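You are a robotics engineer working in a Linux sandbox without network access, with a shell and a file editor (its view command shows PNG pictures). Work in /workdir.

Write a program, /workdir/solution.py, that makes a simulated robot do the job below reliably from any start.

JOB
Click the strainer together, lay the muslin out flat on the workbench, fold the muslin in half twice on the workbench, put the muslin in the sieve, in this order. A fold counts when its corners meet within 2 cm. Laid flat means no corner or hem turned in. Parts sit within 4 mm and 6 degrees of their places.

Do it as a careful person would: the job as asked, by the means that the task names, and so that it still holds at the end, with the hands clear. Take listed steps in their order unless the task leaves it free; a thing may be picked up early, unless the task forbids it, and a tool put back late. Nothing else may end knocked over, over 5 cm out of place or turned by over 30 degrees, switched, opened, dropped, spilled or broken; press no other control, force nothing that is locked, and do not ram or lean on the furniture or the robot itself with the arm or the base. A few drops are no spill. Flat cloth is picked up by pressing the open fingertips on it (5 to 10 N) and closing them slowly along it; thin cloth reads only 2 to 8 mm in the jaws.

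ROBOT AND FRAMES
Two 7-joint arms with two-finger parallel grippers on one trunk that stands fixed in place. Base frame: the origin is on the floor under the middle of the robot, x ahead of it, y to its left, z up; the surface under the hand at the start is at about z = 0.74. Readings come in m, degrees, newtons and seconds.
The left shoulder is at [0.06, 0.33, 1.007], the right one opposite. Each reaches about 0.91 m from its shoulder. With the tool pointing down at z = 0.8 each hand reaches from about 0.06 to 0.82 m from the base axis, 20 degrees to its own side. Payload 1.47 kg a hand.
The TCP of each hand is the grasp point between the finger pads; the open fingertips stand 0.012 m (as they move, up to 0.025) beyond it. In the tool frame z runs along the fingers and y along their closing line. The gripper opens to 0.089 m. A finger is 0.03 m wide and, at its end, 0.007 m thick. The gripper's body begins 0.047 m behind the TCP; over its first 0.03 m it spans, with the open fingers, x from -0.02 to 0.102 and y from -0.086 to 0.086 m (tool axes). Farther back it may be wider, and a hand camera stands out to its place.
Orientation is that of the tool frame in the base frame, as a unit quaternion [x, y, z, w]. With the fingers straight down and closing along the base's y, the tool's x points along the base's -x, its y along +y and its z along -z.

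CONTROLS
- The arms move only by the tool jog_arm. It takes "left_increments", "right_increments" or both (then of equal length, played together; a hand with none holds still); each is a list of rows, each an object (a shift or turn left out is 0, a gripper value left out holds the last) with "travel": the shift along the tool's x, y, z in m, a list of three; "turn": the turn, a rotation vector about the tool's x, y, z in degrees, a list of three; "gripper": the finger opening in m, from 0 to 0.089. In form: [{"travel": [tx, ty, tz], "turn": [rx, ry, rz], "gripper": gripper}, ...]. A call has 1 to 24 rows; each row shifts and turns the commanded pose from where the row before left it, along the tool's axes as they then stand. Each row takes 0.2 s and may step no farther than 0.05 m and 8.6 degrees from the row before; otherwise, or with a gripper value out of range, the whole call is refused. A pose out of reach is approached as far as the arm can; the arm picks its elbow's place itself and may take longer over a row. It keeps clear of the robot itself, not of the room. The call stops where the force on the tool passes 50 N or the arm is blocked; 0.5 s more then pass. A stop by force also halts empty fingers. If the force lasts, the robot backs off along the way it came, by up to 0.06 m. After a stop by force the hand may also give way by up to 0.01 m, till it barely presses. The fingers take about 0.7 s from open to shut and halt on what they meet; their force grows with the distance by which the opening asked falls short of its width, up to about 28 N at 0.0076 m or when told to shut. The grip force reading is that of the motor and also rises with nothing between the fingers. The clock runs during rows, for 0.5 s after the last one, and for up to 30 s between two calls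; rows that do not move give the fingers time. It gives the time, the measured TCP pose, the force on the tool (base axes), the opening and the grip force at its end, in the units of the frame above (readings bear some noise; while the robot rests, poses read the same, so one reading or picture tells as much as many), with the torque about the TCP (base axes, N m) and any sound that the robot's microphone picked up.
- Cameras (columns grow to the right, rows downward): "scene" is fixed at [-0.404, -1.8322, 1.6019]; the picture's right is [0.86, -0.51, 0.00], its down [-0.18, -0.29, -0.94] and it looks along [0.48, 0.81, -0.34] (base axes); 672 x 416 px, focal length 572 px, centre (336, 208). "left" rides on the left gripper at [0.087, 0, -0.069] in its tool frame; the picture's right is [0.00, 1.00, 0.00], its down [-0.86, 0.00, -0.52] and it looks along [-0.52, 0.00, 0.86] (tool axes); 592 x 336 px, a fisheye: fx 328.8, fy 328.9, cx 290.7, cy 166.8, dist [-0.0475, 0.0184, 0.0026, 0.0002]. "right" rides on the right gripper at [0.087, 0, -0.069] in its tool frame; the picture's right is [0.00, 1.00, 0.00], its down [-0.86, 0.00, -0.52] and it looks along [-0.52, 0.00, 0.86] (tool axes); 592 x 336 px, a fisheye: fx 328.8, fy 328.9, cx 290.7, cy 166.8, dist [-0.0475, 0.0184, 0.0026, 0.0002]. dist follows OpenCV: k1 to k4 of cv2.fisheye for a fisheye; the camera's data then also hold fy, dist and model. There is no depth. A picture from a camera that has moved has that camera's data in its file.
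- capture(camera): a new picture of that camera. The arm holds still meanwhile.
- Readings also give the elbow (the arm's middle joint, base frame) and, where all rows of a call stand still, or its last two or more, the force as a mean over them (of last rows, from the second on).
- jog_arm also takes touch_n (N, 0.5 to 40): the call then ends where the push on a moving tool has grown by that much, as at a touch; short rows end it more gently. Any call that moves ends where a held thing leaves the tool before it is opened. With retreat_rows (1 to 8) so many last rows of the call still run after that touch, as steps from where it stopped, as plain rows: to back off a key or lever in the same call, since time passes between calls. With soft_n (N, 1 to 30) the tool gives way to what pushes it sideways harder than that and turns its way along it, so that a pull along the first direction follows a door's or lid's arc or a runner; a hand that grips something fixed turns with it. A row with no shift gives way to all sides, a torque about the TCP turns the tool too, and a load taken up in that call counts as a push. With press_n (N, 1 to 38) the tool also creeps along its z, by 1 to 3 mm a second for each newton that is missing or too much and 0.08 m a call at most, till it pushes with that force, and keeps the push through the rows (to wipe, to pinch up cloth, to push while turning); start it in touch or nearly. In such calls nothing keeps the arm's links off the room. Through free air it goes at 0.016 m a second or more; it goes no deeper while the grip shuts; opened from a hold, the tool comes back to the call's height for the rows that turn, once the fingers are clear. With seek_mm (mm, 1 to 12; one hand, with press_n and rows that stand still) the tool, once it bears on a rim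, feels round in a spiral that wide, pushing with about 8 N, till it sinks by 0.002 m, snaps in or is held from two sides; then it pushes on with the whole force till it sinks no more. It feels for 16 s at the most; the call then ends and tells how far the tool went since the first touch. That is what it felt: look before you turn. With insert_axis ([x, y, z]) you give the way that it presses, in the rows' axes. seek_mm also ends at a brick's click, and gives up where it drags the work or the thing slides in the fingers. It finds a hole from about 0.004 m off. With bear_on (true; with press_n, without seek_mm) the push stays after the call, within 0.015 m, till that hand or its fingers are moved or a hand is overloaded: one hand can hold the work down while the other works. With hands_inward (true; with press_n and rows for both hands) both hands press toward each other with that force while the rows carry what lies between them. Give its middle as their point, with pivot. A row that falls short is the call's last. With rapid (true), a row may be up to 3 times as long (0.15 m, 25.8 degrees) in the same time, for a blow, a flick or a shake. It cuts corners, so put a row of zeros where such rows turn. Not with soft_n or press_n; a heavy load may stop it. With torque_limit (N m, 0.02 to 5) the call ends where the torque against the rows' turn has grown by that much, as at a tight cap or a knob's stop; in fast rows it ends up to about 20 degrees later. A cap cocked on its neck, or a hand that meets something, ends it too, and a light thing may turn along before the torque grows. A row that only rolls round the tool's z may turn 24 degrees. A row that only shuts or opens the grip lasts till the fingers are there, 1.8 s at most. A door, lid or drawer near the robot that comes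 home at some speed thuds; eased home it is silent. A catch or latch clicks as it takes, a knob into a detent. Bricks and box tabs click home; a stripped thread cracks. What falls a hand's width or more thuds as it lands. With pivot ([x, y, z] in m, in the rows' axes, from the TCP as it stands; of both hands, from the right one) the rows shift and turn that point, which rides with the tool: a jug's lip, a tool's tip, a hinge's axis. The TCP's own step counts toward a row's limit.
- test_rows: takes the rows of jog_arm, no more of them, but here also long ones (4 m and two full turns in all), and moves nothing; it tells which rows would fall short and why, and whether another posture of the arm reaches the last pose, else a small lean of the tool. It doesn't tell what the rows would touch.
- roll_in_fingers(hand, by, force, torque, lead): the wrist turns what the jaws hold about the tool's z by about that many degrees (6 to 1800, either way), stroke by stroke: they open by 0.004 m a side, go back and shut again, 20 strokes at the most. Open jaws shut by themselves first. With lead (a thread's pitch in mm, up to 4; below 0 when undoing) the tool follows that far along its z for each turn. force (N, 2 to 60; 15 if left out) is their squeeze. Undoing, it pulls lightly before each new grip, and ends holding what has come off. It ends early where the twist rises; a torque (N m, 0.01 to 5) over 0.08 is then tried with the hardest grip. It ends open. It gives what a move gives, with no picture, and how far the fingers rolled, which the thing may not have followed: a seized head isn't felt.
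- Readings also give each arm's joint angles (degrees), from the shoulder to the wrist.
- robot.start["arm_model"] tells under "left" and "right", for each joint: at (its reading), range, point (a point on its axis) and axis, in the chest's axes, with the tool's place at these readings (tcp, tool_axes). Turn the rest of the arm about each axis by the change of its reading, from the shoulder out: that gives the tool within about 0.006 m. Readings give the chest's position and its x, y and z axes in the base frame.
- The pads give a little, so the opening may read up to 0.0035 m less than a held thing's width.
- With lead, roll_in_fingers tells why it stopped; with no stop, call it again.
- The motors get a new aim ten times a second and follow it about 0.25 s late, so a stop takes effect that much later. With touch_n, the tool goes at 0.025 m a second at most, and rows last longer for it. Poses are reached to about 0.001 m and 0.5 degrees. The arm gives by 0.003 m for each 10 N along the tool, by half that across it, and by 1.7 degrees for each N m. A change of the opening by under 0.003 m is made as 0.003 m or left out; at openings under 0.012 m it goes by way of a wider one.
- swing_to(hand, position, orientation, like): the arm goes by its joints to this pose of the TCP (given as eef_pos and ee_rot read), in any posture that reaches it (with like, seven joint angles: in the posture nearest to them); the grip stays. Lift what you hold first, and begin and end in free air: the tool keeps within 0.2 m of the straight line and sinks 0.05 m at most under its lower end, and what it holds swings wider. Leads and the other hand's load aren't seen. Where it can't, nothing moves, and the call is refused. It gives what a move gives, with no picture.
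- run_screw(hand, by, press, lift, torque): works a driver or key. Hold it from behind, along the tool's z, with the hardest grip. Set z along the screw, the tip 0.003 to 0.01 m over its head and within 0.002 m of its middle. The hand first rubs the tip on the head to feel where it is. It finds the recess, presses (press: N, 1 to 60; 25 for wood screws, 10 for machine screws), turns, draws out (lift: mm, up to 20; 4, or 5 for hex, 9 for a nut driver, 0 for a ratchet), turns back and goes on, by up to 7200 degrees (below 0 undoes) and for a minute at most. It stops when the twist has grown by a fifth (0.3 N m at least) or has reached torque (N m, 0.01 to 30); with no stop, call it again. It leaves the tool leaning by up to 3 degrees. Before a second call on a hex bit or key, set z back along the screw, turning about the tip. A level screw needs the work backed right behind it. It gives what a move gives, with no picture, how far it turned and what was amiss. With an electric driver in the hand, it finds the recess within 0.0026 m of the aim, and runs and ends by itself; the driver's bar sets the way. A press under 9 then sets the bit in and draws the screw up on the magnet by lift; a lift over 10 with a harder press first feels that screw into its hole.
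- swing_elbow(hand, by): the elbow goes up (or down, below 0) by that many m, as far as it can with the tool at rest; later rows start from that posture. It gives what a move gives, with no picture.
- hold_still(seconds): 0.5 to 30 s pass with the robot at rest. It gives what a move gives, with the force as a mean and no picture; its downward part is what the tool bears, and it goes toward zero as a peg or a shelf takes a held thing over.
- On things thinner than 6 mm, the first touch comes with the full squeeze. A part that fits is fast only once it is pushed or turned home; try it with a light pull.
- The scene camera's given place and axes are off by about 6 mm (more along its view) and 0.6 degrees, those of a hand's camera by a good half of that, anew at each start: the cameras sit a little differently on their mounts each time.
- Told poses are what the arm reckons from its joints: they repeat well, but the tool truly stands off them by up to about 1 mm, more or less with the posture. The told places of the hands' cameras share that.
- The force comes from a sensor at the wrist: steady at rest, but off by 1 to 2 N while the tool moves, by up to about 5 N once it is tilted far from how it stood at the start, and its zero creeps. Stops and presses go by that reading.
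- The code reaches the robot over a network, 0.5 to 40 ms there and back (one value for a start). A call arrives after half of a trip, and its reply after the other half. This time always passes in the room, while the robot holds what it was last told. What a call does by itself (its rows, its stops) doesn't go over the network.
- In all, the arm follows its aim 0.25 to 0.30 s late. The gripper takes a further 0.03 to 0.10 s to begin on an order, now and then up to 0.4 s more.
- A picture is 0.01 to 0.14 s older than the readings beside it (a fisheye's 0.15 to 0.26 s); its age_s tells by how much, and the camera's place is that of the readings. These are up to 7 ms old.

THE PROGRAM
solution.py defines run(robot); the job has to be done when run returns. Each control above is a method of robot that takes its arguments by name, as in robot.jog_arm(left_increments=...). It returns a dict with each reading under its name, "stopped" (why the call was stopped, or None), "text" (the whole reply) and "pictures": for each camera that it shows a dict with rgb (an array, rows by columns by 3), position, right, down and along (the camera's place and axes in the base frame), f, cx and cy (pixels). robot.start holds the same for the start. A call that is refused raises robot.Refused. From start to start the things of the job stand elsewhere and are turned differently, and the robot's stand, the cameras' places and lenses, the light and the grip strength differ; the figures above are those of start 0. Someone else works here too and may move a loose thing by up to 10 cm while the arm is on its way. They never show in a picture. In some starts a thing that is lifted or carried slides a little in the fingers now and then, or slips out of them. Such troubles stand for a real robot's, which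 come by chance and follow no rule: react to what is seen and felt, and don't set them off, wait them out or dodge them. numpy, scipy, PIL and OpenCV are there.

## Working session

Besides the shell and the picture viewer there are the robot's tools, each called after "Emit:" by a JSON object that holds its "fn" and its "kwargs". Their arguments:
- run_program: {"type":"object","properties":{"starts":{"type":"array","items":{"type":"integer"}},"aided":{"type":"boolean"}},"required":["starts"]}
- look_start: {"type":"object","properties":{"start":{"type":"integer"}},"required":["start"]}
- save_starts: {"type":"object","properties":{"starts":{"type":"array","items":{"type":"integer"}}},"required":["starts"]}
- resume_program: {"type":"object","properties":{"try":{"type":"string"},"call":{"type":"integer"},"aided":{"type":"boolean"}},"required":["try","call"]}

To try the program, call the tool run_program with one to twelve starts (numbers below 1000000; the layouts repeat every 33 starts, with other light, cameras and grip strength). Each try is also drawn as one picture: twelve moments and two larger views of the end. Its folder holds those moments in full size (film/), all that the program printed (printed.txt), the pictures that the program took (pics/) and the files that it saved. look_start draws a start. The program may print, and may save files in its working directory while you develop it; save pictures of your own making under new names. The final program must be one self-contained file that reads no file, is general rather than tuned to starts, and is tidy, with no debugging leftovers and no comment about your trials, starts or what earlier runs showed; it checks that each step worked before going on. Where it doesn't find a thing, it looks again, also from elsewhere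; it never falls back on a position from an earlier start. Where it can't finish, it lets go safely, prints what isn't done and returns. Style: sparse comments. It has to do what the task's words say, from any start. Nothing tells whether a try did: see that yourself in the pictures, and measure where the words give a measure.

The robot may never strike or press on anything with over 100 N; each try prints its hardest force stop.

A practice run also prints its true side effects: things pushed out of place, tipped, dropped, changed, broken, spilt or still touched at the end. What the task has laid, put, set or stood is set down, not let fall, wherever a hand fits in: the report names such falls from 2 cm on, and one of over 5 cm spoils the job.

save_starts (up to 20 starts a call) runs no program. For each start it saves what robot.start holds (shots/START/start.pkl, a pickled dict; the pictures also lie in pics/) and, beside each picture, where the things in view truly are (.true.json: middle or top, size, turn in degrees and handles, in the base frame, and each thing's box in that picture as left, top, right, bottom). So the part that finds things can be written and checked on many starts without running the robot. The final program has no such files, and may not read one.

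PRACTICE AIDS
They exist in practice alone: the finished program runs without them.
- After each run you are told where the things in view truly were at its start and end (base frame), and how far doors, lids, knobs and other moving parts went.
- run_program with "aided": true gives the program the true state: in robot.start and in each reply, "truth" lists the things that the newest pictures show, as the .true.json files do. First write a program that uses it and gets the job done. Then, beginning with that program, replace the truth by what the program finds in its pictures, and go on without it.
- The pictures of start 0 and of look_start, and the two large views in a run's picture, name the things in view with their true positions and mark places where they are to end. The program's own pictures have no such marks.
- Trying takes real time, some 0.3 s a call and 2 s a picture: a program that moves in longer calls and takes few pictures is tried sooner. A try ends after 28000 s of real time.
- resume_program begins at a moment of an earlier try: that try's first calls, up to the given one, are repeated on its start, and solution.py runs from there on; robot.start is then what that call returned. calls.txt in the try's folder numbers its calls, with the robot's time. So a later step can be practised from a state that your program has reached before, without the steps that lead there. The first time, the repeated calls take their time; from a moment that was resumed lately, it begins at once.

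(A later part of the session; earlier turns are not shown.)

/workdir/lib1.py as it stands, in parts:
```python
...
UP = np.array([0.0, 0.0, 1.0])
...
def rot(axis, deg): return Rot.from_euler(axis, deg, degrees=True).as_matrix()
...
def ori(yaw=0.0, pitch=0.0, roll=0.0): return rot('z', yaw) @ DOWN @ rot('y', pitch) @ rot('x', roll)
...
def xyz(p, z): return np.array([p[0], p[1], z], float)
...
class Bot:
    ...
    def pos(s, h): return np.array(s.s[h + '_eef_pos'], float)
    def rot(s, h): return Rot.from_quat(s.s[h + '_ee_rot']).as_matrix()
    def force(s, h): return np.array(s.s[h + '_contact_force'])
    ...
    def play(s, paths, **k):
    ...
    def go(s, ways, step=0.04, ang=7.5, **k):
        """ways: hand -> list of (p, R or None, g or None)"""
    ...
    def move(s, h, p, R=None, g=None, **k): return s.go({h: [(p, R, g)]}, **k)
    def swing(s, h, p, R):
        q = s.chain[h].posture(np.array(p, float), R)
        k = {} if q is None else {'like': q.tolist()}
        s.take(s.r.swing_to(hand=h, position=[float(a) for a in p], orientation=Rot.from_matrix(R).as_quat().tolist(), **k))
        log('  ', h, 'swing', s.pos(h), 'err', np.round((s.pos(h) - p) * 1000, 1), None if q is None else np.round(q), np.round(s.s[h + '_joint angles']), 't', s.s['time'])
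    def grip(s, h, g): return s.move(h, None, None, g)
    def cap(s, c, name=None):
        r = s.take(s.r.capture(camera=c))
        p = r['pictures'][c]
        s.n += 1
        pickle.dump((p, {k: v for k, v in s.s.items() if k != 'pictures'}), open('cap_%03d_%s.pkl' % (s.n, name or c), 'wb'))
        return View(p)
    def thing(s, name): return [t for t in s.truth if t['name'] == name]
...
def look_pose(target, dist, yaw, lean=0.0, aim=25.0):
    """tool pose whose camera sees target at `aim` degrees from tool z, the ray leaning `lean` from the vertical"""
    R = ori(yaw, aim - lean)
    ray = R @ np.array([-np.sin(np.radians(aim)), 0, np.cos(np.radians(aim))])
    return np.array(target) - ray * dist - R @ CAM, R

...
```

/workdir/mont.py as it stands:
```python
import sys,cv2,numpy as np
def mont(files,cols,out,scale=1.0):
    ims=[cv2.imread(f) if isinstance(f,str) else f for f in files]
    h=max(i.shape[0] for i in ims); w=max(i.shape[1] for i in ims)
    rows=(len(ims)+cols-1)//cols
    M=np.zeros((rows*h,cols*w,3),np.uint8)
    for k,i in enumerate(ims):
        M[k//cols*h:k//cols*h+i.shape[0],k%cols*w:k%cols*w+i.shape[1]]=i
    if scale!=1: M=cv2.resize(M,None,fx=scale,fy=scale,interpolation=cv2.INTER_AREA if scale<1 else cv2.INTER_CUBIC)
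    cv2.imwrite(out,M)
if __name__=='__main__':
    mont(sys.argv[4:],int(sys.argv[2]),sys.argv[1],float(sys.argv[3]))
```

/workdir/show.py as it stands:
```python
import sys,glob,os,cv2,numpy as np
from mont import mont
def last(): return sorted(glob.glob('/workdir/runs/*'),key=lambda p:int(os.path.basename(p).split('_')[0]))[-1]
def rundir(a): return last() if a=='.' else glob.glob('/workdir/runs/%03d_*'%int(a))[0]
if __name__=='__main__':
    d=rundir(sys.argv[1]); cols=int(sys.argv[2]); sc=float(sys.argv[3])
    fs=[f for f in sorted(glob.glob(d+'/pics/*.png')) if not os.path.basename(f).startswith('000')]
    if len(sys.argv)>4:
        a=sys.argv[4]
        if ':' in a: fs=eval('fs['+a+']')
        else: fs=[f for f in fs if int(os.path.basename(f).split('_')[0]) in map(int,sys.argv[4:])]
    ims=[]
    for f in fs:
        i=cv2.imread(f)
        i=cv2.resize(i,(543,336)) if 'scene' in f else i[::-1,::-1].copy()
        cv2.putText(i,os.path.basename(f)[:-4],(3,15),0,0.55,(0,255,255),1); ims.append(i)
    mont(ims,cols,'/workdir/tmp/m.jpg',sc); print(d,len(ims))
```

View /workdir/tmp/m.jpg

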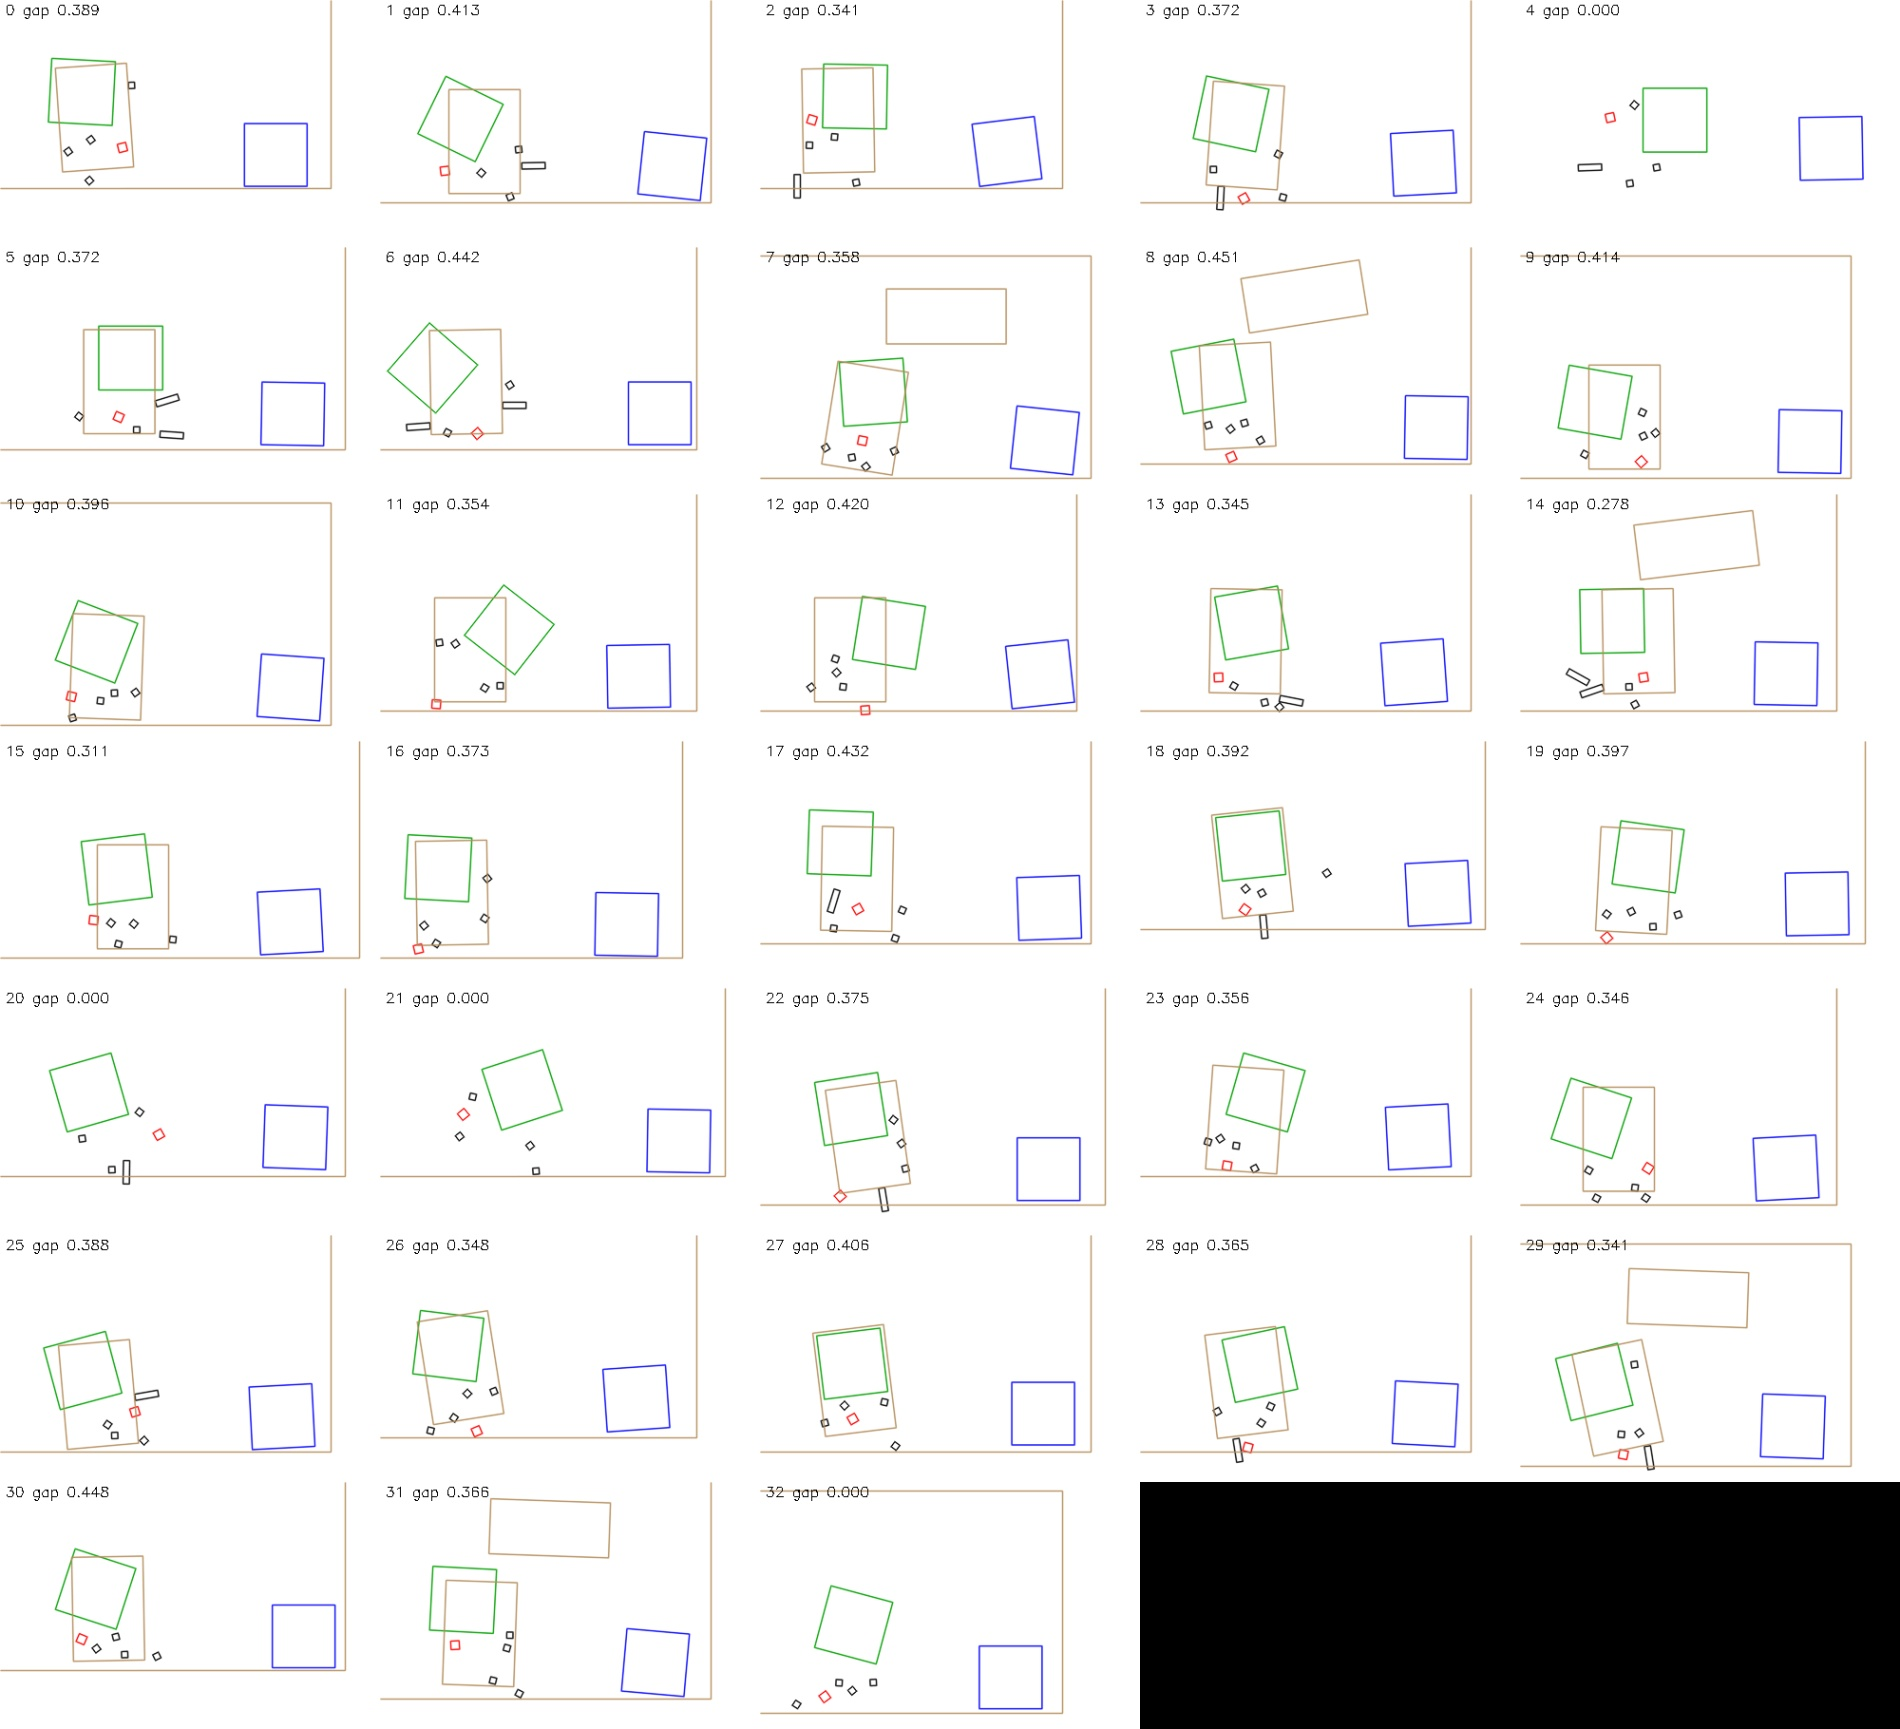

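```bash
cd /workdir; cat > e2.py <<'EOF'
def run(robot):
    b = Bot(robot)
    T0 = list(b.truth); XE = 0.24
    def rep(tag, *names):
        print(tag, b.s['time'], [(t['name'], t['centre'], t['yaw'], t['tilt']) for t in b.truth if t['name'] in names])
    def txt(): print('   ', [l for l in b.s['text'].split('\n') if not l.startswith(('time', 'left_', 'right_', 'chest', 'right joints', 'left joints', 'truth', 'taken'))], b.pos('left'), b.force('left'), b.s['left_opening'])
    B = b.thing('catch basin')[0]; c = np.array(B['centre']); a = (B['yaw'] + 45) % 90 - 45
    h = 'right'
    g = c + rot('z', a) @ [0, -0.108, 0]
    b.swing(h, xyz(g, 0.9), ori(180 + a))
    b.go({h: [(xyz(g, 0.82), None, 0.03), (xyz(g, 0.778), None, 0.03)]})
    b.grip(h, 0)
    goal = np.array([XE + 0.14, 0.03, 0])
    b.move(h, xyz(goal + [0, -0.108, 0], 0.779), ori(180), step=0.02)
    b.grip(h, 0.03); b.move(h, b.pos(h) + UP * 0.1)
    b.swing(h, *look_pose(xyz(goal, 0.77), 0.36, 90, 55))
    b.cap(h); rep('basin', 'catch basin')
    h = 'left'
    parts = [t for t in T0 if t['name'] == 'drain plug'] + sorted([t for t in T0 if t['name'] == 'stand leg'], key=lambda t: t['centre'][1])
    for t, (sx, sy), off in zip(parts, [(0, 0), (1, -1), (-1, -1), (1, 1), (-1, 1)], [0, 0, 0.0015, 0.003, 0.0045]):
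        plug = t['name'] == 'drain plug'
        top = t['foot_top_z'][1]; p = xyz(t['centre'], top + (0.012 if plug else -0.015))
        R = ori(-45 if plug else -90)
        if plug: R = ori(180)
        b.swing(h, p + UP * 0.1, R)
        b.move(h, p + UP * 0.06, R, 0.04); b.cap(h)
        b.move(h, p, R, 0.04, step=0.02); b.cap(h)
        b.grip(h, 0); txt()
        below = p[2] - t['foot_top_z'][0]
        b.move(h, p + UP * 0.1); b.cap(h); rep('held', t['name'])
        b.cap('right')
        B = b.thing('catch basin')[0]; c = np.array(B['centre']); a = (B['yaw'] + 45) % 90 - 45
        s = c + rot('z', a) @ [sx * 0.084 + off, sy * 0.084, 0]; zt = 0.754 if plug else 0.767
        R = ori(-90)
        b.move(h, xyz(s, p[2] + 0.1), R)
        b.move(h, xyz(s, zt + below + 0.006)); b.cap(h); b.cap('right')
        b.move(h, xyz(s, zt + below - 0.03), touch_n=4, step=0.002); txt()
        b.cap(h); b.cap('right'); rep('touch', t['name'], 'catch basin')
        b.play({h: [(b.pos(h), b.rot(h))] * 10}, press_n=30, seek_mm=5); txt()
        b.cap(h); b.cap('right'); rep('seek', t['name'], 'catch basin')
        b.grip(h, 0.04); b.move(h, b.pos(h) + UP * 0.1)
        b.cap('right'); rep('free', t['name'], 'catch basin')
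EOF
cat lib1.py e2.py > solution.py
```

```text
(no output)
```

Emit:
{"fn": "run_program", "kwargs": {"starts": [7], "aided": true}}

```text
start 7: the program ran to its end; ended at 157 s after 118 calls; force stops 0; side effects: strain leg0 on the floor; picture: runs/029_start7/film.png
truly, at the start (base frame, m): catch basin middle [0.373, -0.278, 0.758], turned -96.0 degrees; mesh tray middle [0.542, 0.324, 0.773], turned -176.0 degrees; drain plug middle [0.372, 0.362, 0.766], turned 169.0 degrees; stand leg middle [0.347, 0.491, 0.79], turned -60.0 degrees; stand leg middle [0.313, 0.399, 0.79], turned -170.0 degrees; stand leg middle [0.281, 0.35, 0.79], turned -53.0 degrees; stand leg middle [0.336, 0.25, 0.79], turned 113.0 degrees; muslin middle [0.611, -0.288, 0.76], its own corners [[0.703, -0.225, 0.741], [0.667, -0.337, 0.741], [0.616, -0.435, 0.761], [0.49, -0.223, 0.759]], 33% lying open; workbench top [0.63, 0.3, 0.74], turned -90.0 degrees; sieve top [0.542, 0.324, 0.767], turned -176.0 degrees; strainer board middle [0.451, 0.353, 0.751], turned -99.0 degrees; strainer leaflet middle [0.808, 0.068, 0.873], turned -90.0 degrees
truly, at the end (base frame, m): catch basin middle [0.381, 0.035, 0.758], turned -89.0 degrees; mesh tray middle [0.542, 0.324, 0.773], turned -176.0 degrees; drain plug middle [0.381, 0.035, 0.763], turned -100.0 degrees; stand leg middle [0.462, 0.118, 0.787], turned -167.0 degrees; stand leg middle [0.3, -0.047, 0.788], turned -51.0 degrees; stand leg middle [0.464, -0.046, 0.788], turned 116.0 degrees; muslin middle [0.61, -0.287, 0.76], its own corners [[0.703, -0.225, 0.741], [0.667, -0.337, 0.741], [0.616, -0.435, 0.761], [0.479, -0.221, 0.746]], 34% lying open; sieve top [0.542, 0.324, 0.767], turned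 -176.0 degrees; strainer board middle [0.451, 0.353, 0.751], turned -99.0 degrees
-54.0, 0), ('stand leg', [0.46, -0.051, 0.788], 113.0, 0)]
    ["stopped in row 5 (left hand): the force on the tool changed by as much as was asked; the commanded pose now lies on the row's line, as far along as the tool got"] [0.4708 0.1152 0.8342] [0.  0.1 0. ] 0.0216
touch 112.7 [('catch basin', [0.381, 0.034, 0.758], -92.0, 0), ('stand leg', [0.347, 0.491, 0.79], -60.0, 0), ('stand leg', [0.471, 0.116, 0.809], -170.0, 1), ('stand leg', [0.296, -0.044, 0.788], -54.0, 0), ('stand leg', [0.46, -0.051, 0.788], 113.0, 0)]
    ['the left tool went since the first touch: [-0.0016, -0.0015, -0.0222]', 'heard: snap', 'stopped in row 10 (left hand): it sank and bears again, or is held from two sides; the commanded pose is now the measured one'] [0.4698 0.1135 0.8119] [-1.1  0.6  2.5] 0.0216
seek 118.2 [('catch basin', [0.384, 0.036, 0.758], -92.0, 0), ('stand leg', [0.347, 0.491, 0.79], -60.0, 0), ('stand leg', [0.469, 0.114, 0.787], -170.0, 0), ('stand leg', [0.299, -0.042, 0.788], -54.0, 0), ('stand leg', [0.463, -0.049, 0.788], 112.0, 0)]
free 120.5 [('catch basin', [0.384, 0.036, 0.758], -92.0, 0), ('stand leg', [0.347, 0.491, 0.79], -60.0, 0), ('stand leg', [0.469, 0.114, 0.787], -170.0, 0), ('stand leg', [0.299, -0.042, 0.788], -54.0, 0), ('stand leg', [0.463, -0.05, 0.788], 112.0, 0)]
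    [] [0.3469 0.4911 0.8155] [-0.2  0.   0.5] 0.0216
held 128.6 [('stand leg', [0.346, 0.491, 0.89], -60.0, 1), ('stand leg', [0.469, 0.114, 0.787], -170.0, 0), ('stand leg', [0.299, -0.042, 0.788], -54.0, 0), ('stand leg', [0.463, -0.05, 0.788], 112.0, 0)]
    [] [0.3076 0.1233 0.8036] [0.  0.1 0.1] 0.0
touch 135.9 [('catch basin', [0.384, 0.036, 0.758], -92.0, 0), ('stand leg', [-0.128, 0.746, 0.011], 58.0, 90), ('stand leg', [0.469, 0.114, 0.787], -170.0, 0), ('stand leg', [0.299, -0.042, 0.788], -54.0, 0), ('stand leg', [0.463, -0.05, 0.788], 112.0, 0)]
    ['the left tool went since the first touch: [0.0005, -0.0058, 0.0]'] [0.3084 0.1173 0.7922] [2.2 0.4 6.8] 0.0
seek 153.7 [('catch basin', [0.386, 0.032, 0.758], -91.0, 0), ('stand leg', [-0.128, 0.746, 0.011], 58.0, 90), ('stand leg', [0.47, 0.112, 0.787], -169.0, 0), ('stand leg', [0.303, -0.048, 0.788], -53.0, 0), ('stand leg', [0.467, -0.052, 0.788], 113.0, 0)]
free 156.5 [('catch basin', [0.381, 0.035, 0.758], -89.0, 0), ('stand leg', [-0.128, 0.746, 0.011], 58.0, 90), ('stand leg', [0.462, 0.118, 0.787], -167.0, 0), ('stand leg', [0.3, -0.047, 0.788], -51.0, 0), ('stand leg', [0.464, -0.046, 0.788], 116.0, 0)]
```

```bash
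cd /workdir; cut -c1-330 runs/029*/printed.txt | head -24; tail -16 runs/029*/log.txt | cut -c1-250; python3 show.py . 5 0.62 1:21
```

```text
basin 13.6 [('catch basin', [0.379, 0.03, 0.758], -90.0, 0)]
    [] [0.3723 0.3617 0.7954] [0.1 0.  0.1] 0.0112
held 21.7 [('drain plug', [0.372, 0.361, 0.867], 169.0, 2)]
    ["stopped in row 5 (left hand): the force on the tool changed by as much as was asked; the commanded pose now lies on the row's line, as far along as the tool got"] [0.379  0.0303 0.8014] [-0.1  0.2  1. ] 0.0156
touch 27.7 [('catch basin', [0.379, 0.031, 0.758], -90.0, 0), ('drain plug', [0.379, 0.031, 0.77], -101.0, 0)]
    ['the left tool went since the first touch: [-0.0005, -0.0004, -0.0139]', 'heard: snap', 'stopped in row 10 (left hand): it sank and bears again, or is held from two sides; the commanded pose is now the measured one'] [0.3787 0.0299 0.7868] [-0.7  1.2  1.4] 0.0156
seek 32.4 [('catch basin', [0.379, 0.031, 0.758], -90.0, 0), ('drain plug', [0.379, 0.031, 0.763], -101.0, 0)]
free 34.5 [('catch basin', [0.379, 0.031, 0.758], -90.0, 0), ('drain plug', [0.379, 0.031, 0.763], -101.0, 0)]
    [] [0.3363 0.2499 0.8155] [-0.1  0.2  0.1] 0.0221
held 40.5 [('stand leg', [0.347, 0.491, 0.79], -60.0, 0), ('stand leg', [0.313, 0.399, 0.79], -170.0, 0), ('stand leg', [0.281, 0.35, 0.79], -53.0, 0), ('stand leg', [0.336, 0.25, 0.891], 113.0, 0)]
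    ["stopped in row 6 (left hand): the force on the tool changed by as much as was asked; the commanded pose now lies on the row's line, as far along as the tool got"] [ 0.4625 -0.053   0.8318] [-0.4  0.2  0. ] 0.0221
touch 45.8 [('catch basin', [0.379, 0.031, 0.758], -90.0, 0), ('stand leg', [0.347, 0.491, 0.79], -60.0, 0), ('stand leg', [0.313, 0.399, 0.79], -170.0, 0), ('stand leg', [0.281, 0.35, 0.79], -53.0, 0), ('stand leg', [0.462, -0.053, 0.807], 113.0, 0)]
    ['the left tool went since the first touch: [-0.0048, 0.0033, 0.0]'] [ 0.4585 -0.0499  0.8132] [-1.6 -2.4  8.3] 0.0221
seek 64.4 [('catch basin', [0.378, 0.033, 0.758], -91.0, 0), ('stand leg', [0.347, 0.491, 0.79], -60.0, 0), ('stand leg', [0.313, 0.399, 0.79], -170.0, 0), ('stand leg', [0.281, 0.35, 0.79], -53.0, 0), ('stand leg', [0.458, -0.05, 0.788], 113.0, 1)]
free 66.9 [('catch basin', [0.378, 0.033, 0.758], -91.0, 0), ('stand leg', [0.347, 0.491, 0.79], -60.0, 0), ('stand leg', [0.313, 0.399, 0.79], -170.0, 0), ('stand leg', [0.281, 0.35, 0.79], -53.0, 0), ('stand leg', [0.458, -0.05, 0.788], 113.0, 0)]
    [] [0.2808 0.35   0.8159] [-0.1 -0.1 -0.1] 0.0216
held 73.5 [('stand leg', [0.347, 0.491, 0.79], -60.0, 0), ('stand leg', [0.313, 0.399, 0.79], -170.0, 0), ('stand leg', [0.281, 0.35, 0.89], -54.0, 0), ('stand leg', [0.458, -0.05, 0.788], 113.0, 0)]
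    ["stopped in row 6 (left hand): the force on the tool changed by as much as was asked; the commanded pose now lies on the row's line, as far along as the tool got"] [ 0.2948 -0.0493  0.8322] [ 0.1  0.  -0.3] 0.0216
touch 79.6 [('catch basin', [0.378, 0.032, 0.758], -91.0, 0), ('stand leg', [0.347, 0.491, 0.79], -60.0, 0), ('stand leg', [0.313, 0.399, 0.79], -170.0, 0), ('stand leg', [0.295, -0.049, 0.807], -54.0, 0), ('stand leg', [0.459, -0.051, 0.788], 114.0, 0)]
    ['the left tool went since the first touch: [0.0016, 0.0052, -0.0001]'] [ 0.2965 -0.0446  0.8139] [-3.8  1.3 10.3] 0.0216
seek 97.8 [('catch basin', [0.381, 0.034, 0.758], -92.0, 0), ('stand leg', [0.347, 0.491, 0.79], -60.0, 0), ('stand leg', [0.313, 0.399, 0.79], -170.0, 0), ('stand leg', [0.296, -0.044, 0.788], -54.0, 0), ('stand leg', [0.46, -0.051, 0.788], 113.0, 0)]
free 101.1 [('catch basin', [0.381, 0.034, 0.758], -92.0, 0), ('stand leg', [0.347, 0.491, 0.79], -60.0, 0), ('stand leg', [0.313, 0.399, 0.79], -170.0, 0), ('stand leg', [0.296, -0.044, 0.788], -54.0, 0), ('stand leg', [0.46, -0.051, 0.788], 113.0, 0)]
    [] [0.313  0.399  0.8154] [0.1 0.  0.1] 0.0216
held 107.7 [('stand leg', [0.347, 0.491, 0.79], -60.0, 0), ('stand leg', [0.313, 0.399, 0.89], -170.0, 1), ('stand leg', [0.296, -0.044, 0.788], -54.0, 0), ('stand leg', [0.46, -0.051, 0.788], 113.0, 0)]
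   left at [0.4706 0.1129 0.8118] err [ 0.8 -0.6 -0.1] [ 0.1 -0.1  0.2] [  1  15  27 129 -11  39 126] F [0.0, 0.1, -0.1] g 0.0396 0.0 t 119.3 wall 212
   left at [0.4702 0.1136 0.9116] err [-0.4  0.7 -0.2] [-0.1  0.1 -0.2] [ -1   3  29 123  -2  54 119] F [-0.1, 0.1, 0.0] g 0.0396 0.0 t 120.5 wall 213
   left swing [0.3473 0.491  0.9161] err [0.3 0.  0.1] [-29. -24.   0. 149.   0.  55.  61.] [-29. -24.  -0. 149.  -0.  55.  61.] t 123.2
   left at [0.3469 0.4907 0.8763] err [-0.1 -0.3  0.3] [-0.2  0.1  0. ] [-29 -20   0 153   0  47  61] F [-0.1, 0.1, 0.1] g 0.0396 0.1 t 124.9 wall 217
   left at [0.3469 0.4911 0.8153] err [-0.1  0.1 -0.7] [ 0.  -0.2  0. ] [-29 -10   0 157   0  34  61] F [0.1, -0.2, 0.1] g 0.0396 0.0 t 126.3 wall 220
   left at [0.3469 0.4911 0.8155] err [0.  0.  0.2] [0.  0.2 0. ] [-29 -10   0 157   0  34  61] F [-0.2, 0.0, 0.5] g 0.0216 23.5 t 127.4 wall 222
   left at [0.3464 0.4911 0.9154] err [-0.6  0.1 -0.6] [ 0.  -0.2  0. ] [-29 -24  -1 149   0  55  61] F [0.0, 0.1, -0.4] g 0.0216 24.3 t 128.6 wall 224
   !! ['heard: thud, thud', 'stopped in row 4 (left hand): the held thing left the tool; the commanded pose is now the measured one']
   left at [0.3336 0.3706 0.9158] err [ 26.1 247.9  -0.2] [-0.   0.2  0. ] [-20 -37  11 158   8  59  75] F [0.0, -0.1, -0.2] g 0.0 20.0 t 129.8 wall 227
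   !! ['heard: thud, thud']
   left at [0.3079 0.123  0.8395] err [ 0.4  0.3 -0.5] [0. 0. 0.] [ -4 -22  46 156  23  42 113] F [-0.1, 0.3, 0.0] g 0.0 19.5 t 131.8 wall 229
   left at [0.3076 0.1233 0.8036] err [ 0.1  0.6 -0.4] [0. 0. 0.] [ -7 -14  50 158  20  33 116] F [0.0, 0.1, 0.1] g 0.0 20.3 t 135.9 wall 236
   !! ['the left tool went since the first touch: [0.0005, -0.0058, 0.0]']
   left at [0.3084 0.1173 0.7922] err [  0.8  -6.  -11.4] [-0.3 -0.2  0.3] [ -9 -10  52 158  16  29 119] F [2.2, 0.4, 6.8] g 0.0 19.4 t 153.7 wall 273
   left at [0.3081 0.1173 0.7922] err [-0.3  0.   0. ] [0. 0. 0.] [ -9 -10  52 158  16  29 119] F [0.5, 0.1, 0.0] g 0.04 0.0 t 155.3 wall 278
   left at [0.3059 0.118  0.8886] err [-2.2  0.7 -3.6] [0.3 0.2 0. ] [ -1 -29  41 152  24  54 112] F [0.0, 0.3, -0.4] g 0.04 0.0 t 156.5 wall 280
/workdir/runs/029_start7 20
```

View /workdir/tmp/m.jpg

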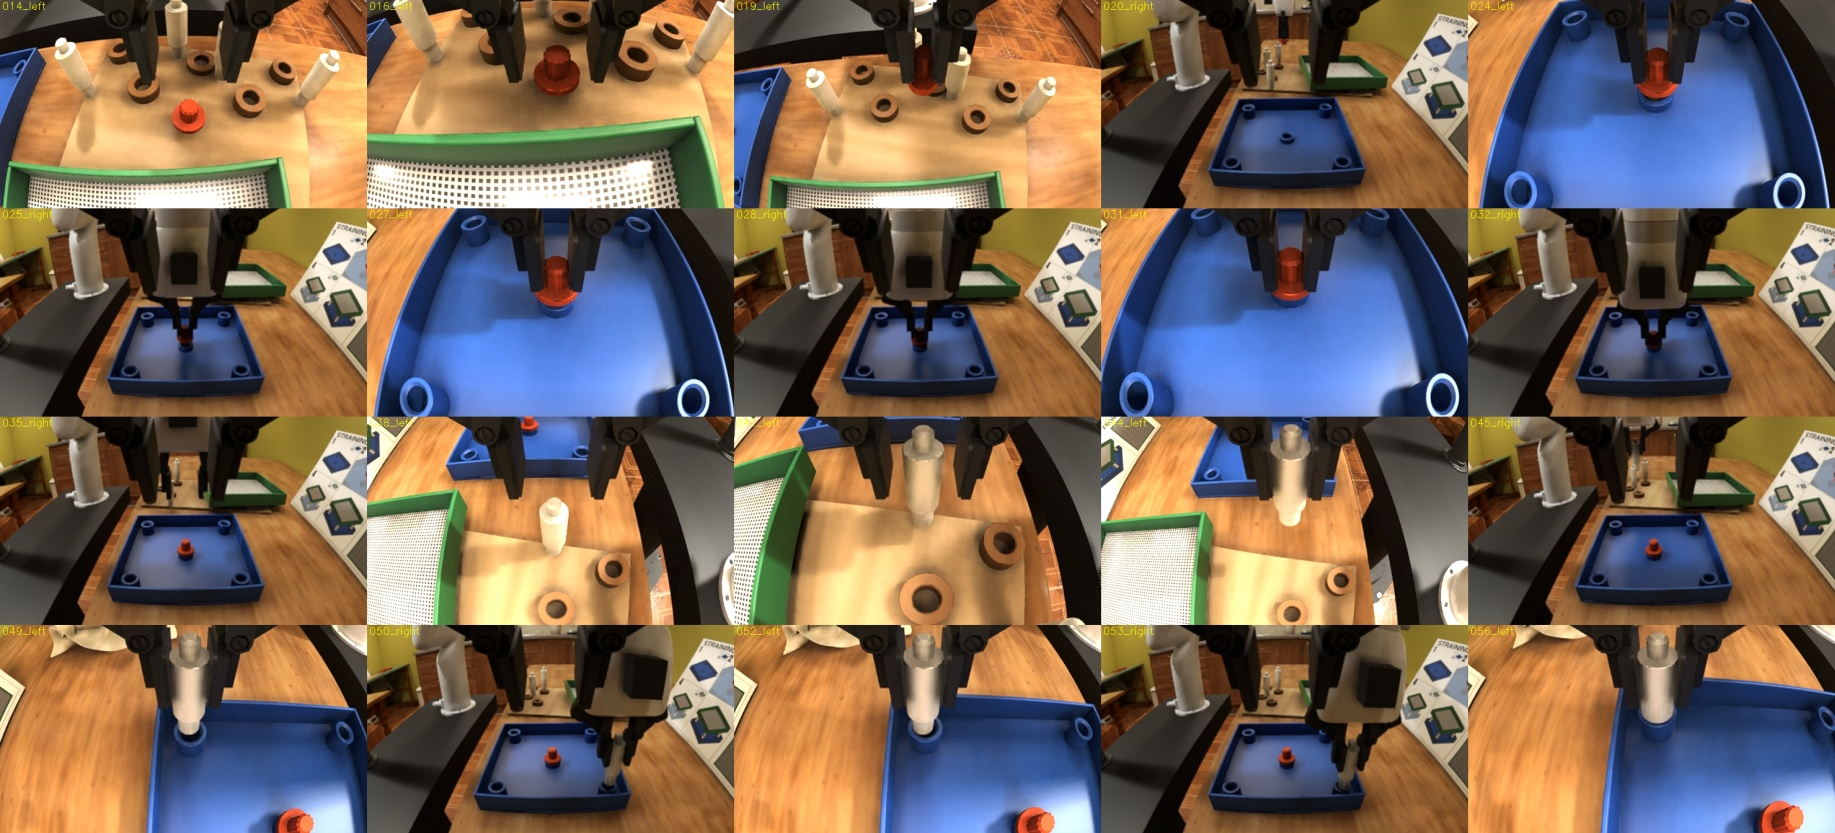

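View /workdir/runs/029_start7/film.png

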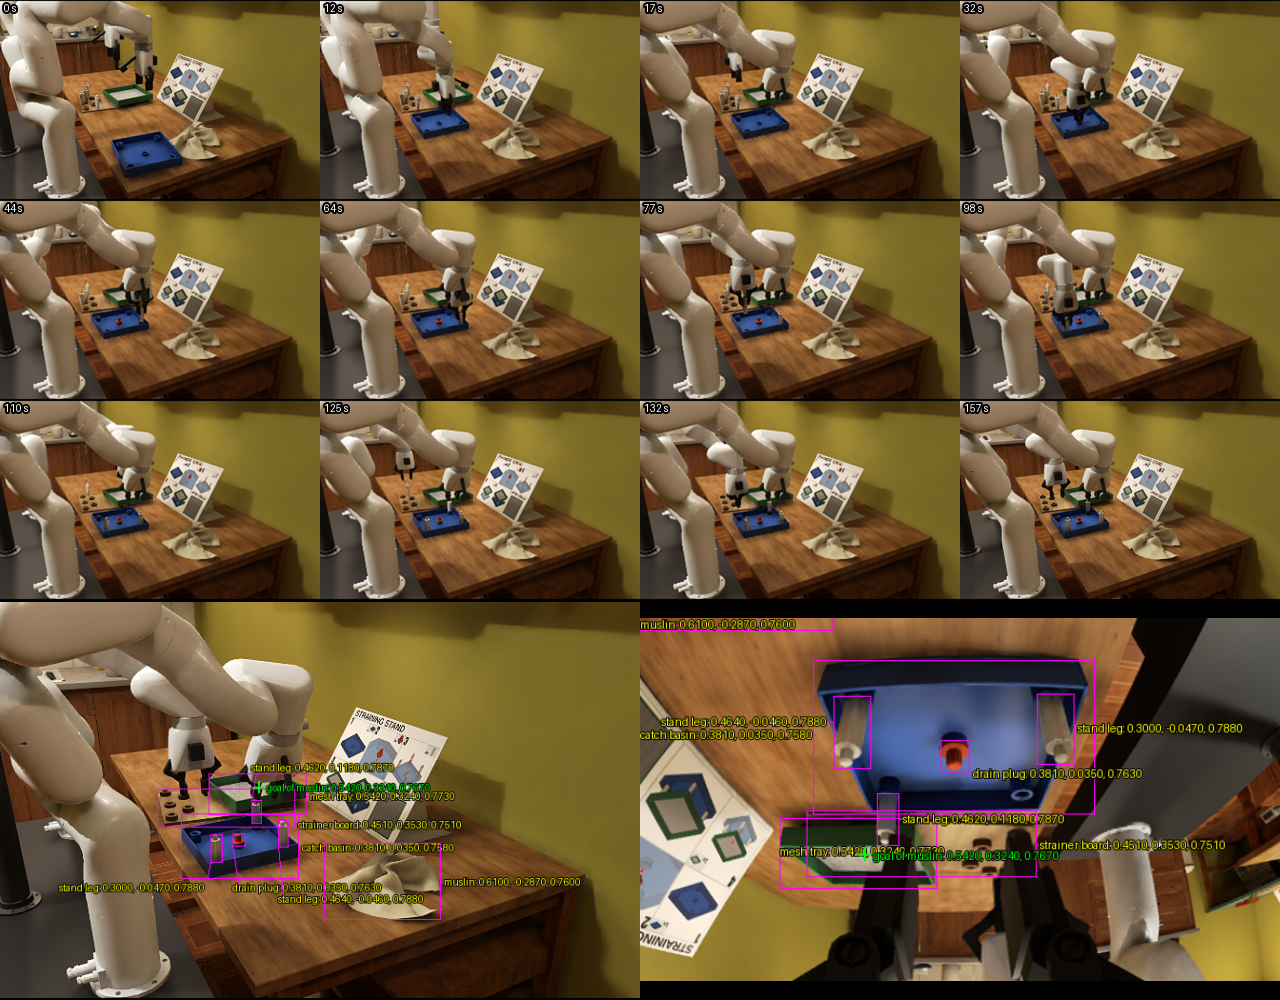

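```bash
cd /workdir; tail -22 runs/029*/calls.txt | tr '\n' ';'; grep -n "left at" runs/029*/log.txt | awk '{print $(NF-5), $(NF-4)}' | tr '\n' ';'
```

```text
97 123.2 s swing_to;98 124.9 s jog_arm;99 124.9 s capture;100 126.3 s jog_arm;101 126.3 s capture;102 127.4 s jog_arm;103 128.6 s jog_arm;104 128.6 s capture;105 128.6 s capture;106 129.8 s jog_arm;107 131.8 s jog_arm;108 131.8 s capture;109 131.8 s capture;110 135.9 s jog_arm;111 136.0 s capture;112 136.0 s capture;113 153.7 s jog_arm;114 153.8 s capture;115 153.8 s capture;116 155.3 s jog_arm;117 156.5 s jog_arm;118 156.5 s capture;0.0396 0.1;0.0396 0.1;0.0112 23.8;0.0112 23.9;0.0108 24.2;0.0149 23.5;0.0156 24.2;0.0156 24.4;0.0396 0.0;0.0396 0.0;0.0396 0.1;0.0396 0.0;0.0221 23.6;0.0221 23.4;0.0221 23.7;0.0221 23.5;0.0221 23.7;0.0221 23.4;0.0396 0.1;0.0396 0.1;0.0396 0.0;0.0396 0.1;0.0216 24.2;0.0216 24.2;0.0216 23.6;0.0216 23.4;0.0216 24.5;0.0216 23.7;0.0396 0.0;0.0396 0.1;0.0396 0.3;0.0396 0.1;0.0216 23.8;0.0216 24.3;0.0216 24.2;0.0216 24.3;0.0216 23.7;0.0216 23.3;0.0396 0.0;0.0396 0.0;0.0396 0.1;0.0396 0.0;0.0216 23.5;0.0216 24.3;0.0 20.0;0.0 19.5;0.0 20.3;0.0 19.4;0.04 0.0;0.04 0.0;
```

```bash
cd /workdir; cat > e2.py <<'EOF'
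def run(robot):
    b = Bot(robot)
    def rep(tag, *names):
        print(tag, b.s['time'], [(t['name'][-4:], t['centre'], t['yaw'], t['tilt']) for t in b.truth if t['name'] in names])
    def txt(): print('   ', [l[:70] for l in b.s['text'].split('\n') if not l.startswith(('time', 'left_', 'right_', 'chest', 'right joints', 'left joints', 'truth', 'taken'))], b.pos('left'), b.force('left'), b.s['left_moment'], b.s['left_opening'])
    h = 'left'
    b.cap('right')
    def sock(sx, sy, off=0):
        B = b.thing('catch basin')[0]; c = np.array(B['centre']); a = (B['yaw'] + 45) % 90 - 45
        return c + rot('z', a) @ [sx * 0.082 + off, sy * 0.082, 0]
    below = 0.8155 - 0.749
    s = sock(-1, 1, 0.003)
    b.go({h: [(xyz(b.pos(h), 0.782 + below),), (xyz(s, 0.782 + below),)]}, step=0.012); txt()
    b.move(h, xyz(s, 0.770 + below)); txt()
    for k in range(3):
        b.play({h: [(b.pos(h), b.rot(h))] * 8}, press_n=(8, 20, 30)[k]); txt()
        b.cap('right'); rep('press', 'stand leg', 'catch basin')
    b.grip(h, 0.04); b.move(h, b.pos(h) + UP * 0.07); b.grip(h, 0)
    for sx, sy in ((-1, -1), (1, -1), (1, 1)):
        s = sock(sx, sy)
        b.go({h: [(xyz(s, 0.88),), (xyz(s, 0.828 + 0.0245 + 0.005),)]})
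        for n in (8, 15, 30):
            b.play({h: [(b.pos(h), b.rot(h))] * 6}, press_n=n); txt()
        b.move(h, xyz(s, 0.885))
    b.cap('right'); rep('pressed', 'stand leg', 'catch basin')
    # tray
    T = b.thing('mesh tray')[0]; c = np.array(T['centre']); a = (T['yaw'] + 45) % 90 - 45
    g = xyz(c + rot('z', a) @ [0, 0.11, 0], 0.797 + 0.0)
    R = ori(180 + a)
    b.swing(h, g + UP * 0.1, R)
    b.move(h, g + UP * 0.05, R, 0.03); b.cap(h)
    b.move(h, g, R, 0.03); b.cap(h); txt()
    b.grip(h, 0); txt(); b.cap(h)
    b.move(h, g + UP * 0.095, step=0.01); txt(); b.cap(h); b.cap('right'); rep('lift', 'mesh tray')
    B = b.thing('catch basin')[0]; c = np.array(B['centre']); a = (B['yaw'] + 45) % 90 - 45
    g = xyz(c + rot('z', a) @ [0, 0.11, 0], 0.892)
    b.move(h, g, ori(180 + a), step=0.015); txt(); b.cap(h); b.cap('right'); rep('over', 'mesh tray', 'catch basin')
    b.move(h, xyz(g, 0.85), step=0.002, touch_n=4); txt(); b.cap(h); b.cap('right'); rep('touch', 'mesh tray', 'catch basin')
EOF
cat lib1.py e2.py > solution.py
```

```text
(no output)
```

Emit:
{"fn": "resume_program", "kwargs": {"try": "029_start7", "call": 102, "aided": true}}

```text
start 7: the program ran to its end; ended at 184 s after 44 calls; force stops 0; side effects: strain tray is still touched; picture: runs/030_start7/film.png
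truly, at the start (base frame, m): catch basin middle [0.373, -0.278, 0.758], turned -96.0 degrees; mesh tray middle [0.542, 0.324, 0.773], turned -176.0 degrees; drain plug middle [0.372, 0.362, 0.766], turned 169.0 degrees; stand leg middle [0.347, 0.491, 0.79], turned -60.0 degrees; stand leg middle [0.313, 0.399, 0.79], turned -170.0 degrees; stand leg middle [0.281, 0.35, 0.79], turned -53.0 degrees; stand leg middle [0.336, 0.25, 0.79], turned 113.0 degrees; muslin middle [0.611, -0.288, 0.76], its own corners [[0.703, -0.225, 0.741], [0.667, -0.337, 0.741], [0.616, -0.435, 0.761], [0.49, -0.223, 0.759]], 33% lying open; workbench top [0.63, 0.3, 0.74], turned -90.0 degrees; sieve top [0.542, 0.324, 0.767], turned -176.0 degrees; strainer board middle [0.451, 0.353, 0.751], turned -99.0 degrees; strainer leaflet middle [0.808, 0.068, 0.873], turned -90.0 degrees
truly, at the end (base frame, m): catch basin middle [0.388, 0.032, 0.758], turned -90.0 degrees; mesh tray middle [0.387, 0.032, 0.84], turned 180.0 degrees; drain plug middle [0.388, 0.032, 0.763], turned -101.0 degrees; stand leg middle [0.33, 0.384, 0.76], turned 20.0 degrees; stand leg middle [0.306, -0.051, 0.787], turned -52.0 degrees; stand leg middle [0.47, -0.05, 0.787], turned 115.0 degrees; muslin middle [0.61, -0.287, 0.76], its own corners [[0.703, -0.225, 0.741], [0.667, -0.337, 0.741], [0.616, -0.435, 0.761], [0.479, -0.221, 0.746]], 34% lying open; workbench top [0.63, 0.3, 0.74], turned -90.0 degrees; sieve top [0.387, 0.032, 0.835], turned 180.0 degrees; strainer board middle [0.451, 0.353, 0.751], turned -99.0 degrees; strainer leaflet middle [0.808, 0.068, 0.873], turned -90.0 degrees
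0.02, -0.01] 0.0
    [] [0.3073 0.1208 0.8104] [0.1 0.2 0.1] [-0.03, 0.01, 0.0] 0.0
press 134.8 [('asin', [0.384, 0.036, 0.758], -92.0, 0), (' leg', [0.33, 0.384, 0.76], 20.0, 90), (' leg', [0.469, 0.114, 0.787], -170.0, 0), (' leg', [0.299, -0.042, 0.788], -54.0, 0), (' leg', [0.463, -0.05, 0.788], 112.0, 0)]
    [] [0.3114 0.1173 0.7921] [-1.   0.4 19.6] [0.11, 0.06, 0.02] 0.0
press 136.9 [('asin', [0.389, 0.033, 0.758], -92.0, 0), (' leg', [0.33, 0.384, 0.76], 20.0, 90), (' leg', [0.474, 0.112, 0.787], -170.0, 0), (' leg', [0.304, -0.045, 0.788], -54.0, 0), (' leg', [0.467, -0.052, 0.788], 112.0, 0)]
    [] [0.3115 0.1172 0.792 ] [-4.4  4.  29.8] [0.16, 0.13, 0.01] 0.0
press 139.1 [('asin', [0.389, 0.033, 0.758], -92.0, 0), (' leg', [0.33, 0.384, 0.76], 20.0, 90), (' leg', [0.474, 0.112, 0.787], -170.0, 0), (' leg', [0.304, -0.045, 0.788], -54.0, 0), (' leg', [0.467, -0.052, 0.788], 112.0, 0)]
    [] [ 0.3019 -0.0473  0.8531] [0.  0.6 8.2] [-0.01, -0.03, 0.0] 0.0
    ['heard: snap'] [ 0.3017 -0.0481  0.852 ] [-1.4  2.2 15.5] [0.05, -0.04, 0.03] 0.0
    [] [ 0.3028 -0.0499  0.852 ] [-2.7  6.8 30.5] [0.15, 0.02, 0.01] 0.0
    [] [ 0.4668 -0.0494  0.8529] [-0.3  0.7  8. ] [0.0, -0.04, 0.0] 0.0
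    ['heard: snap'] [ 0.4674 -0.0503  0.8519] [-2.   2.2 15. ] [0.05, 0.02, 0.02] 0.0
    [] [ 0.4677 -0.0507  0.8517] [-6.   7.3 28.8] [0.19, 0.05, 0.05] 0.0
    [] [0.4688 0.1122 0.852 ] [-1.6  1.1  8.2] [0.04, 0.05, -0.01] 0.0
    [] [0.4689 0.1122 0.852 ] [-3.1  2.1 14.4] [0.08, 0.11, -0.01] 0.0
    [] [0.4704 0.1113 0.8521] [-6.7  3.3 30. ] [0.15, 0.22, 0.0] 0.0
pressed 166.3 [('asin', [0.388, 0.032, 0.758], -90.0, 0), (' leg', [0.33, 0.384, 0.76], 20.0, 90), (' leg', [0.469, 0.114, 0.787], -167.0, 0), (' leg', [0.306, -0.051, 0.787], -52.0, 0), (' leg', [0.47, -0.05, 0.787], 115.0, 0)]
    [] [0.5352 0.4341 0.7977] [-0.1 -0.1  0.2] [0.01, -0.03, 0.0] 0.03
    [] [0.5348 0.4341 0.7973] [-0.4  0.1  2.2] [-0.01, 0.34, -0.01] 0.0048
    [] [0.5335 0.4344 0.8931] [-0.1  0.1 -2.3] [0.21, 0.01, 0.0] 0.0048
lift 175.5 [('tray', [0.54, 0.325, 0.867], -176.0, 1)]
    [] [0.3878 0.1424 0.8909] [ 0.1  0.4 -2.3] [0.17, 0.02, -0.01] 0.0053
over 180.5 [('asin', [0.388, 0.032, 0.758], -90.0, 0), ('tray', [0.386, 0.032, 0.865], 180.0, 1)]
    ['stopped in row 16 (left hand): the force on the tool changed by as muc'] [0.3877 0.1419 0.8646] [ 0.3 -0.5 -1.4] [0.07, 0.04, 0.11] 0.0053
touch 184.3 [('asin', [0.388, 0.032, 0.758], -90.0, 0), ('tray', [0.387, 0.032, 0.84], 180.0, 0)]
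```

```bash
cd /workdir; cut -c1-330 runs/030*/printed.txt | head -18; python3 show.py . 4 0.75 4:; tail -3 runs/030*/calls.txt
```

```text
    ['stopped in row 14 (left hand): the held thing left the tool; the comma'] [0.3343 0.3724 0.8491] [-0.1 -0.1  0. ] [0.0, 0.0, 0.0] 0.0
    [] [0.3074 0.1196 0.8362] [-0.1  0.   0. ] [-0.01, -0.02, -0.01] 0.0
    [] [0.3073 0.1208 0.8104] [0.1 0.2 0.1] [-0.03, 0.01, 0.0] 0.0
press 134.8 [('asin', [0.384, 0.036, 0.758], -92.0, 0), (' leg', [0.33, 0.384, 0.76], 20.0, 90), (' leg', [0.469, 0.114, 0.787], -170.0, 0), (' leg', [0.299, -0.042, 0.788], -54.0, 0), (' leg', [0.463, -0.05, 0.788], 112.0, 0)]
    [] [0.3114 0.1173 0.7921] [-1.   0.4 19.6] [0.11, 0.06, 0.02] 0.0
press 136.9 [('asin', [0.389, 0.033, 0.758], -92.0, 0), (' leg', [0.33, 0.384, 0.76], 20.0, 90), (' leg', [0.474, 0.112, 0.787], -170.0, 0), (' leg', [0.304, -0.045, 0.788], -54.0, 0), (' leg', [0.467, -0.052, 0.788], 112.0, 0)]
    [] [0.3115 0.1172 0.792 ] [-4.4  4.  29.8] [0.16, 0.13, 0.01] 0.0
press 139.1 [('asin', [0.389, 0.033, 0.758], -92.0, 0), (' leg', [0.33, 0.384, 0.76], 20.0, 90), (' leg', [0.474, 0.112, 0.787], -170.0, 0), (' leg', [0.304, -0.045, 0.788], -54.0, 0), (' leg', [0.467, -0.052, 0.788], 112.0, 0)]
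    [] [ 0.3019 -0.0473  0.8531] [0.  0.6 8.2] [-0.01, -0.03, 0.0] 0.0
    ['heard: snap'] [ 0.3017 -0.0481  0.852 ] [-1.4  2.2 15.5] [0.05, -0.04, 0.03] 0.0
    [] [ 0.3028 -0.0499  0.852 ] [-2.7  6.8 30.5] [0.15, 0.02, 0.01] 0.0
    [] [ 0.4668 -0.0494  0.8529] [-0.3  0.7  8. ] [0.0, -0.04, 0.0] 0.0
    ['heard: snap'] [ 0.4674 -0.0503  0.8519] [-2.   2.2 15. ] [0.05, 0.02, 0.02] 0.0
    [] [ 0.4677 -0.0507  0.8517] [-6.   7.3 28.8] [0.19, 0.05, 0.05] 0.0
    [] [0.4688 0.1122 0.852 ] [-1.6  1.1  8.2] [0.04, 0.05, -0.01] 0.0
    [] [0.4689 0.1122 0.852 ] [-3.1  2.1 14.4] [0.08, 0.11, -0.01] 0.0
    [] [0.4704 0.1113 0.8521] [-6.7  3.3 30. ] [0.15, 0.22, 0.0] 0.0
pressed 166.3 [('asin', [0.388, 0.032, 0.758], -90.0, 0), (' leg', [0.33, 0.384, 0.76], 20.0, 90), (' leg', [0.469, 0.114, 0.787], -167.0, 0), (' leg', [0.306, -0.051, 0.787], -52.0, 0), (' leg', [0.47, -0.05, 0.787], 115.0, 0)]
/workdir/runs/030_start7 10
144 184.3 s jog_arm
145 184.3 s capture
146 184.3 s capture
```

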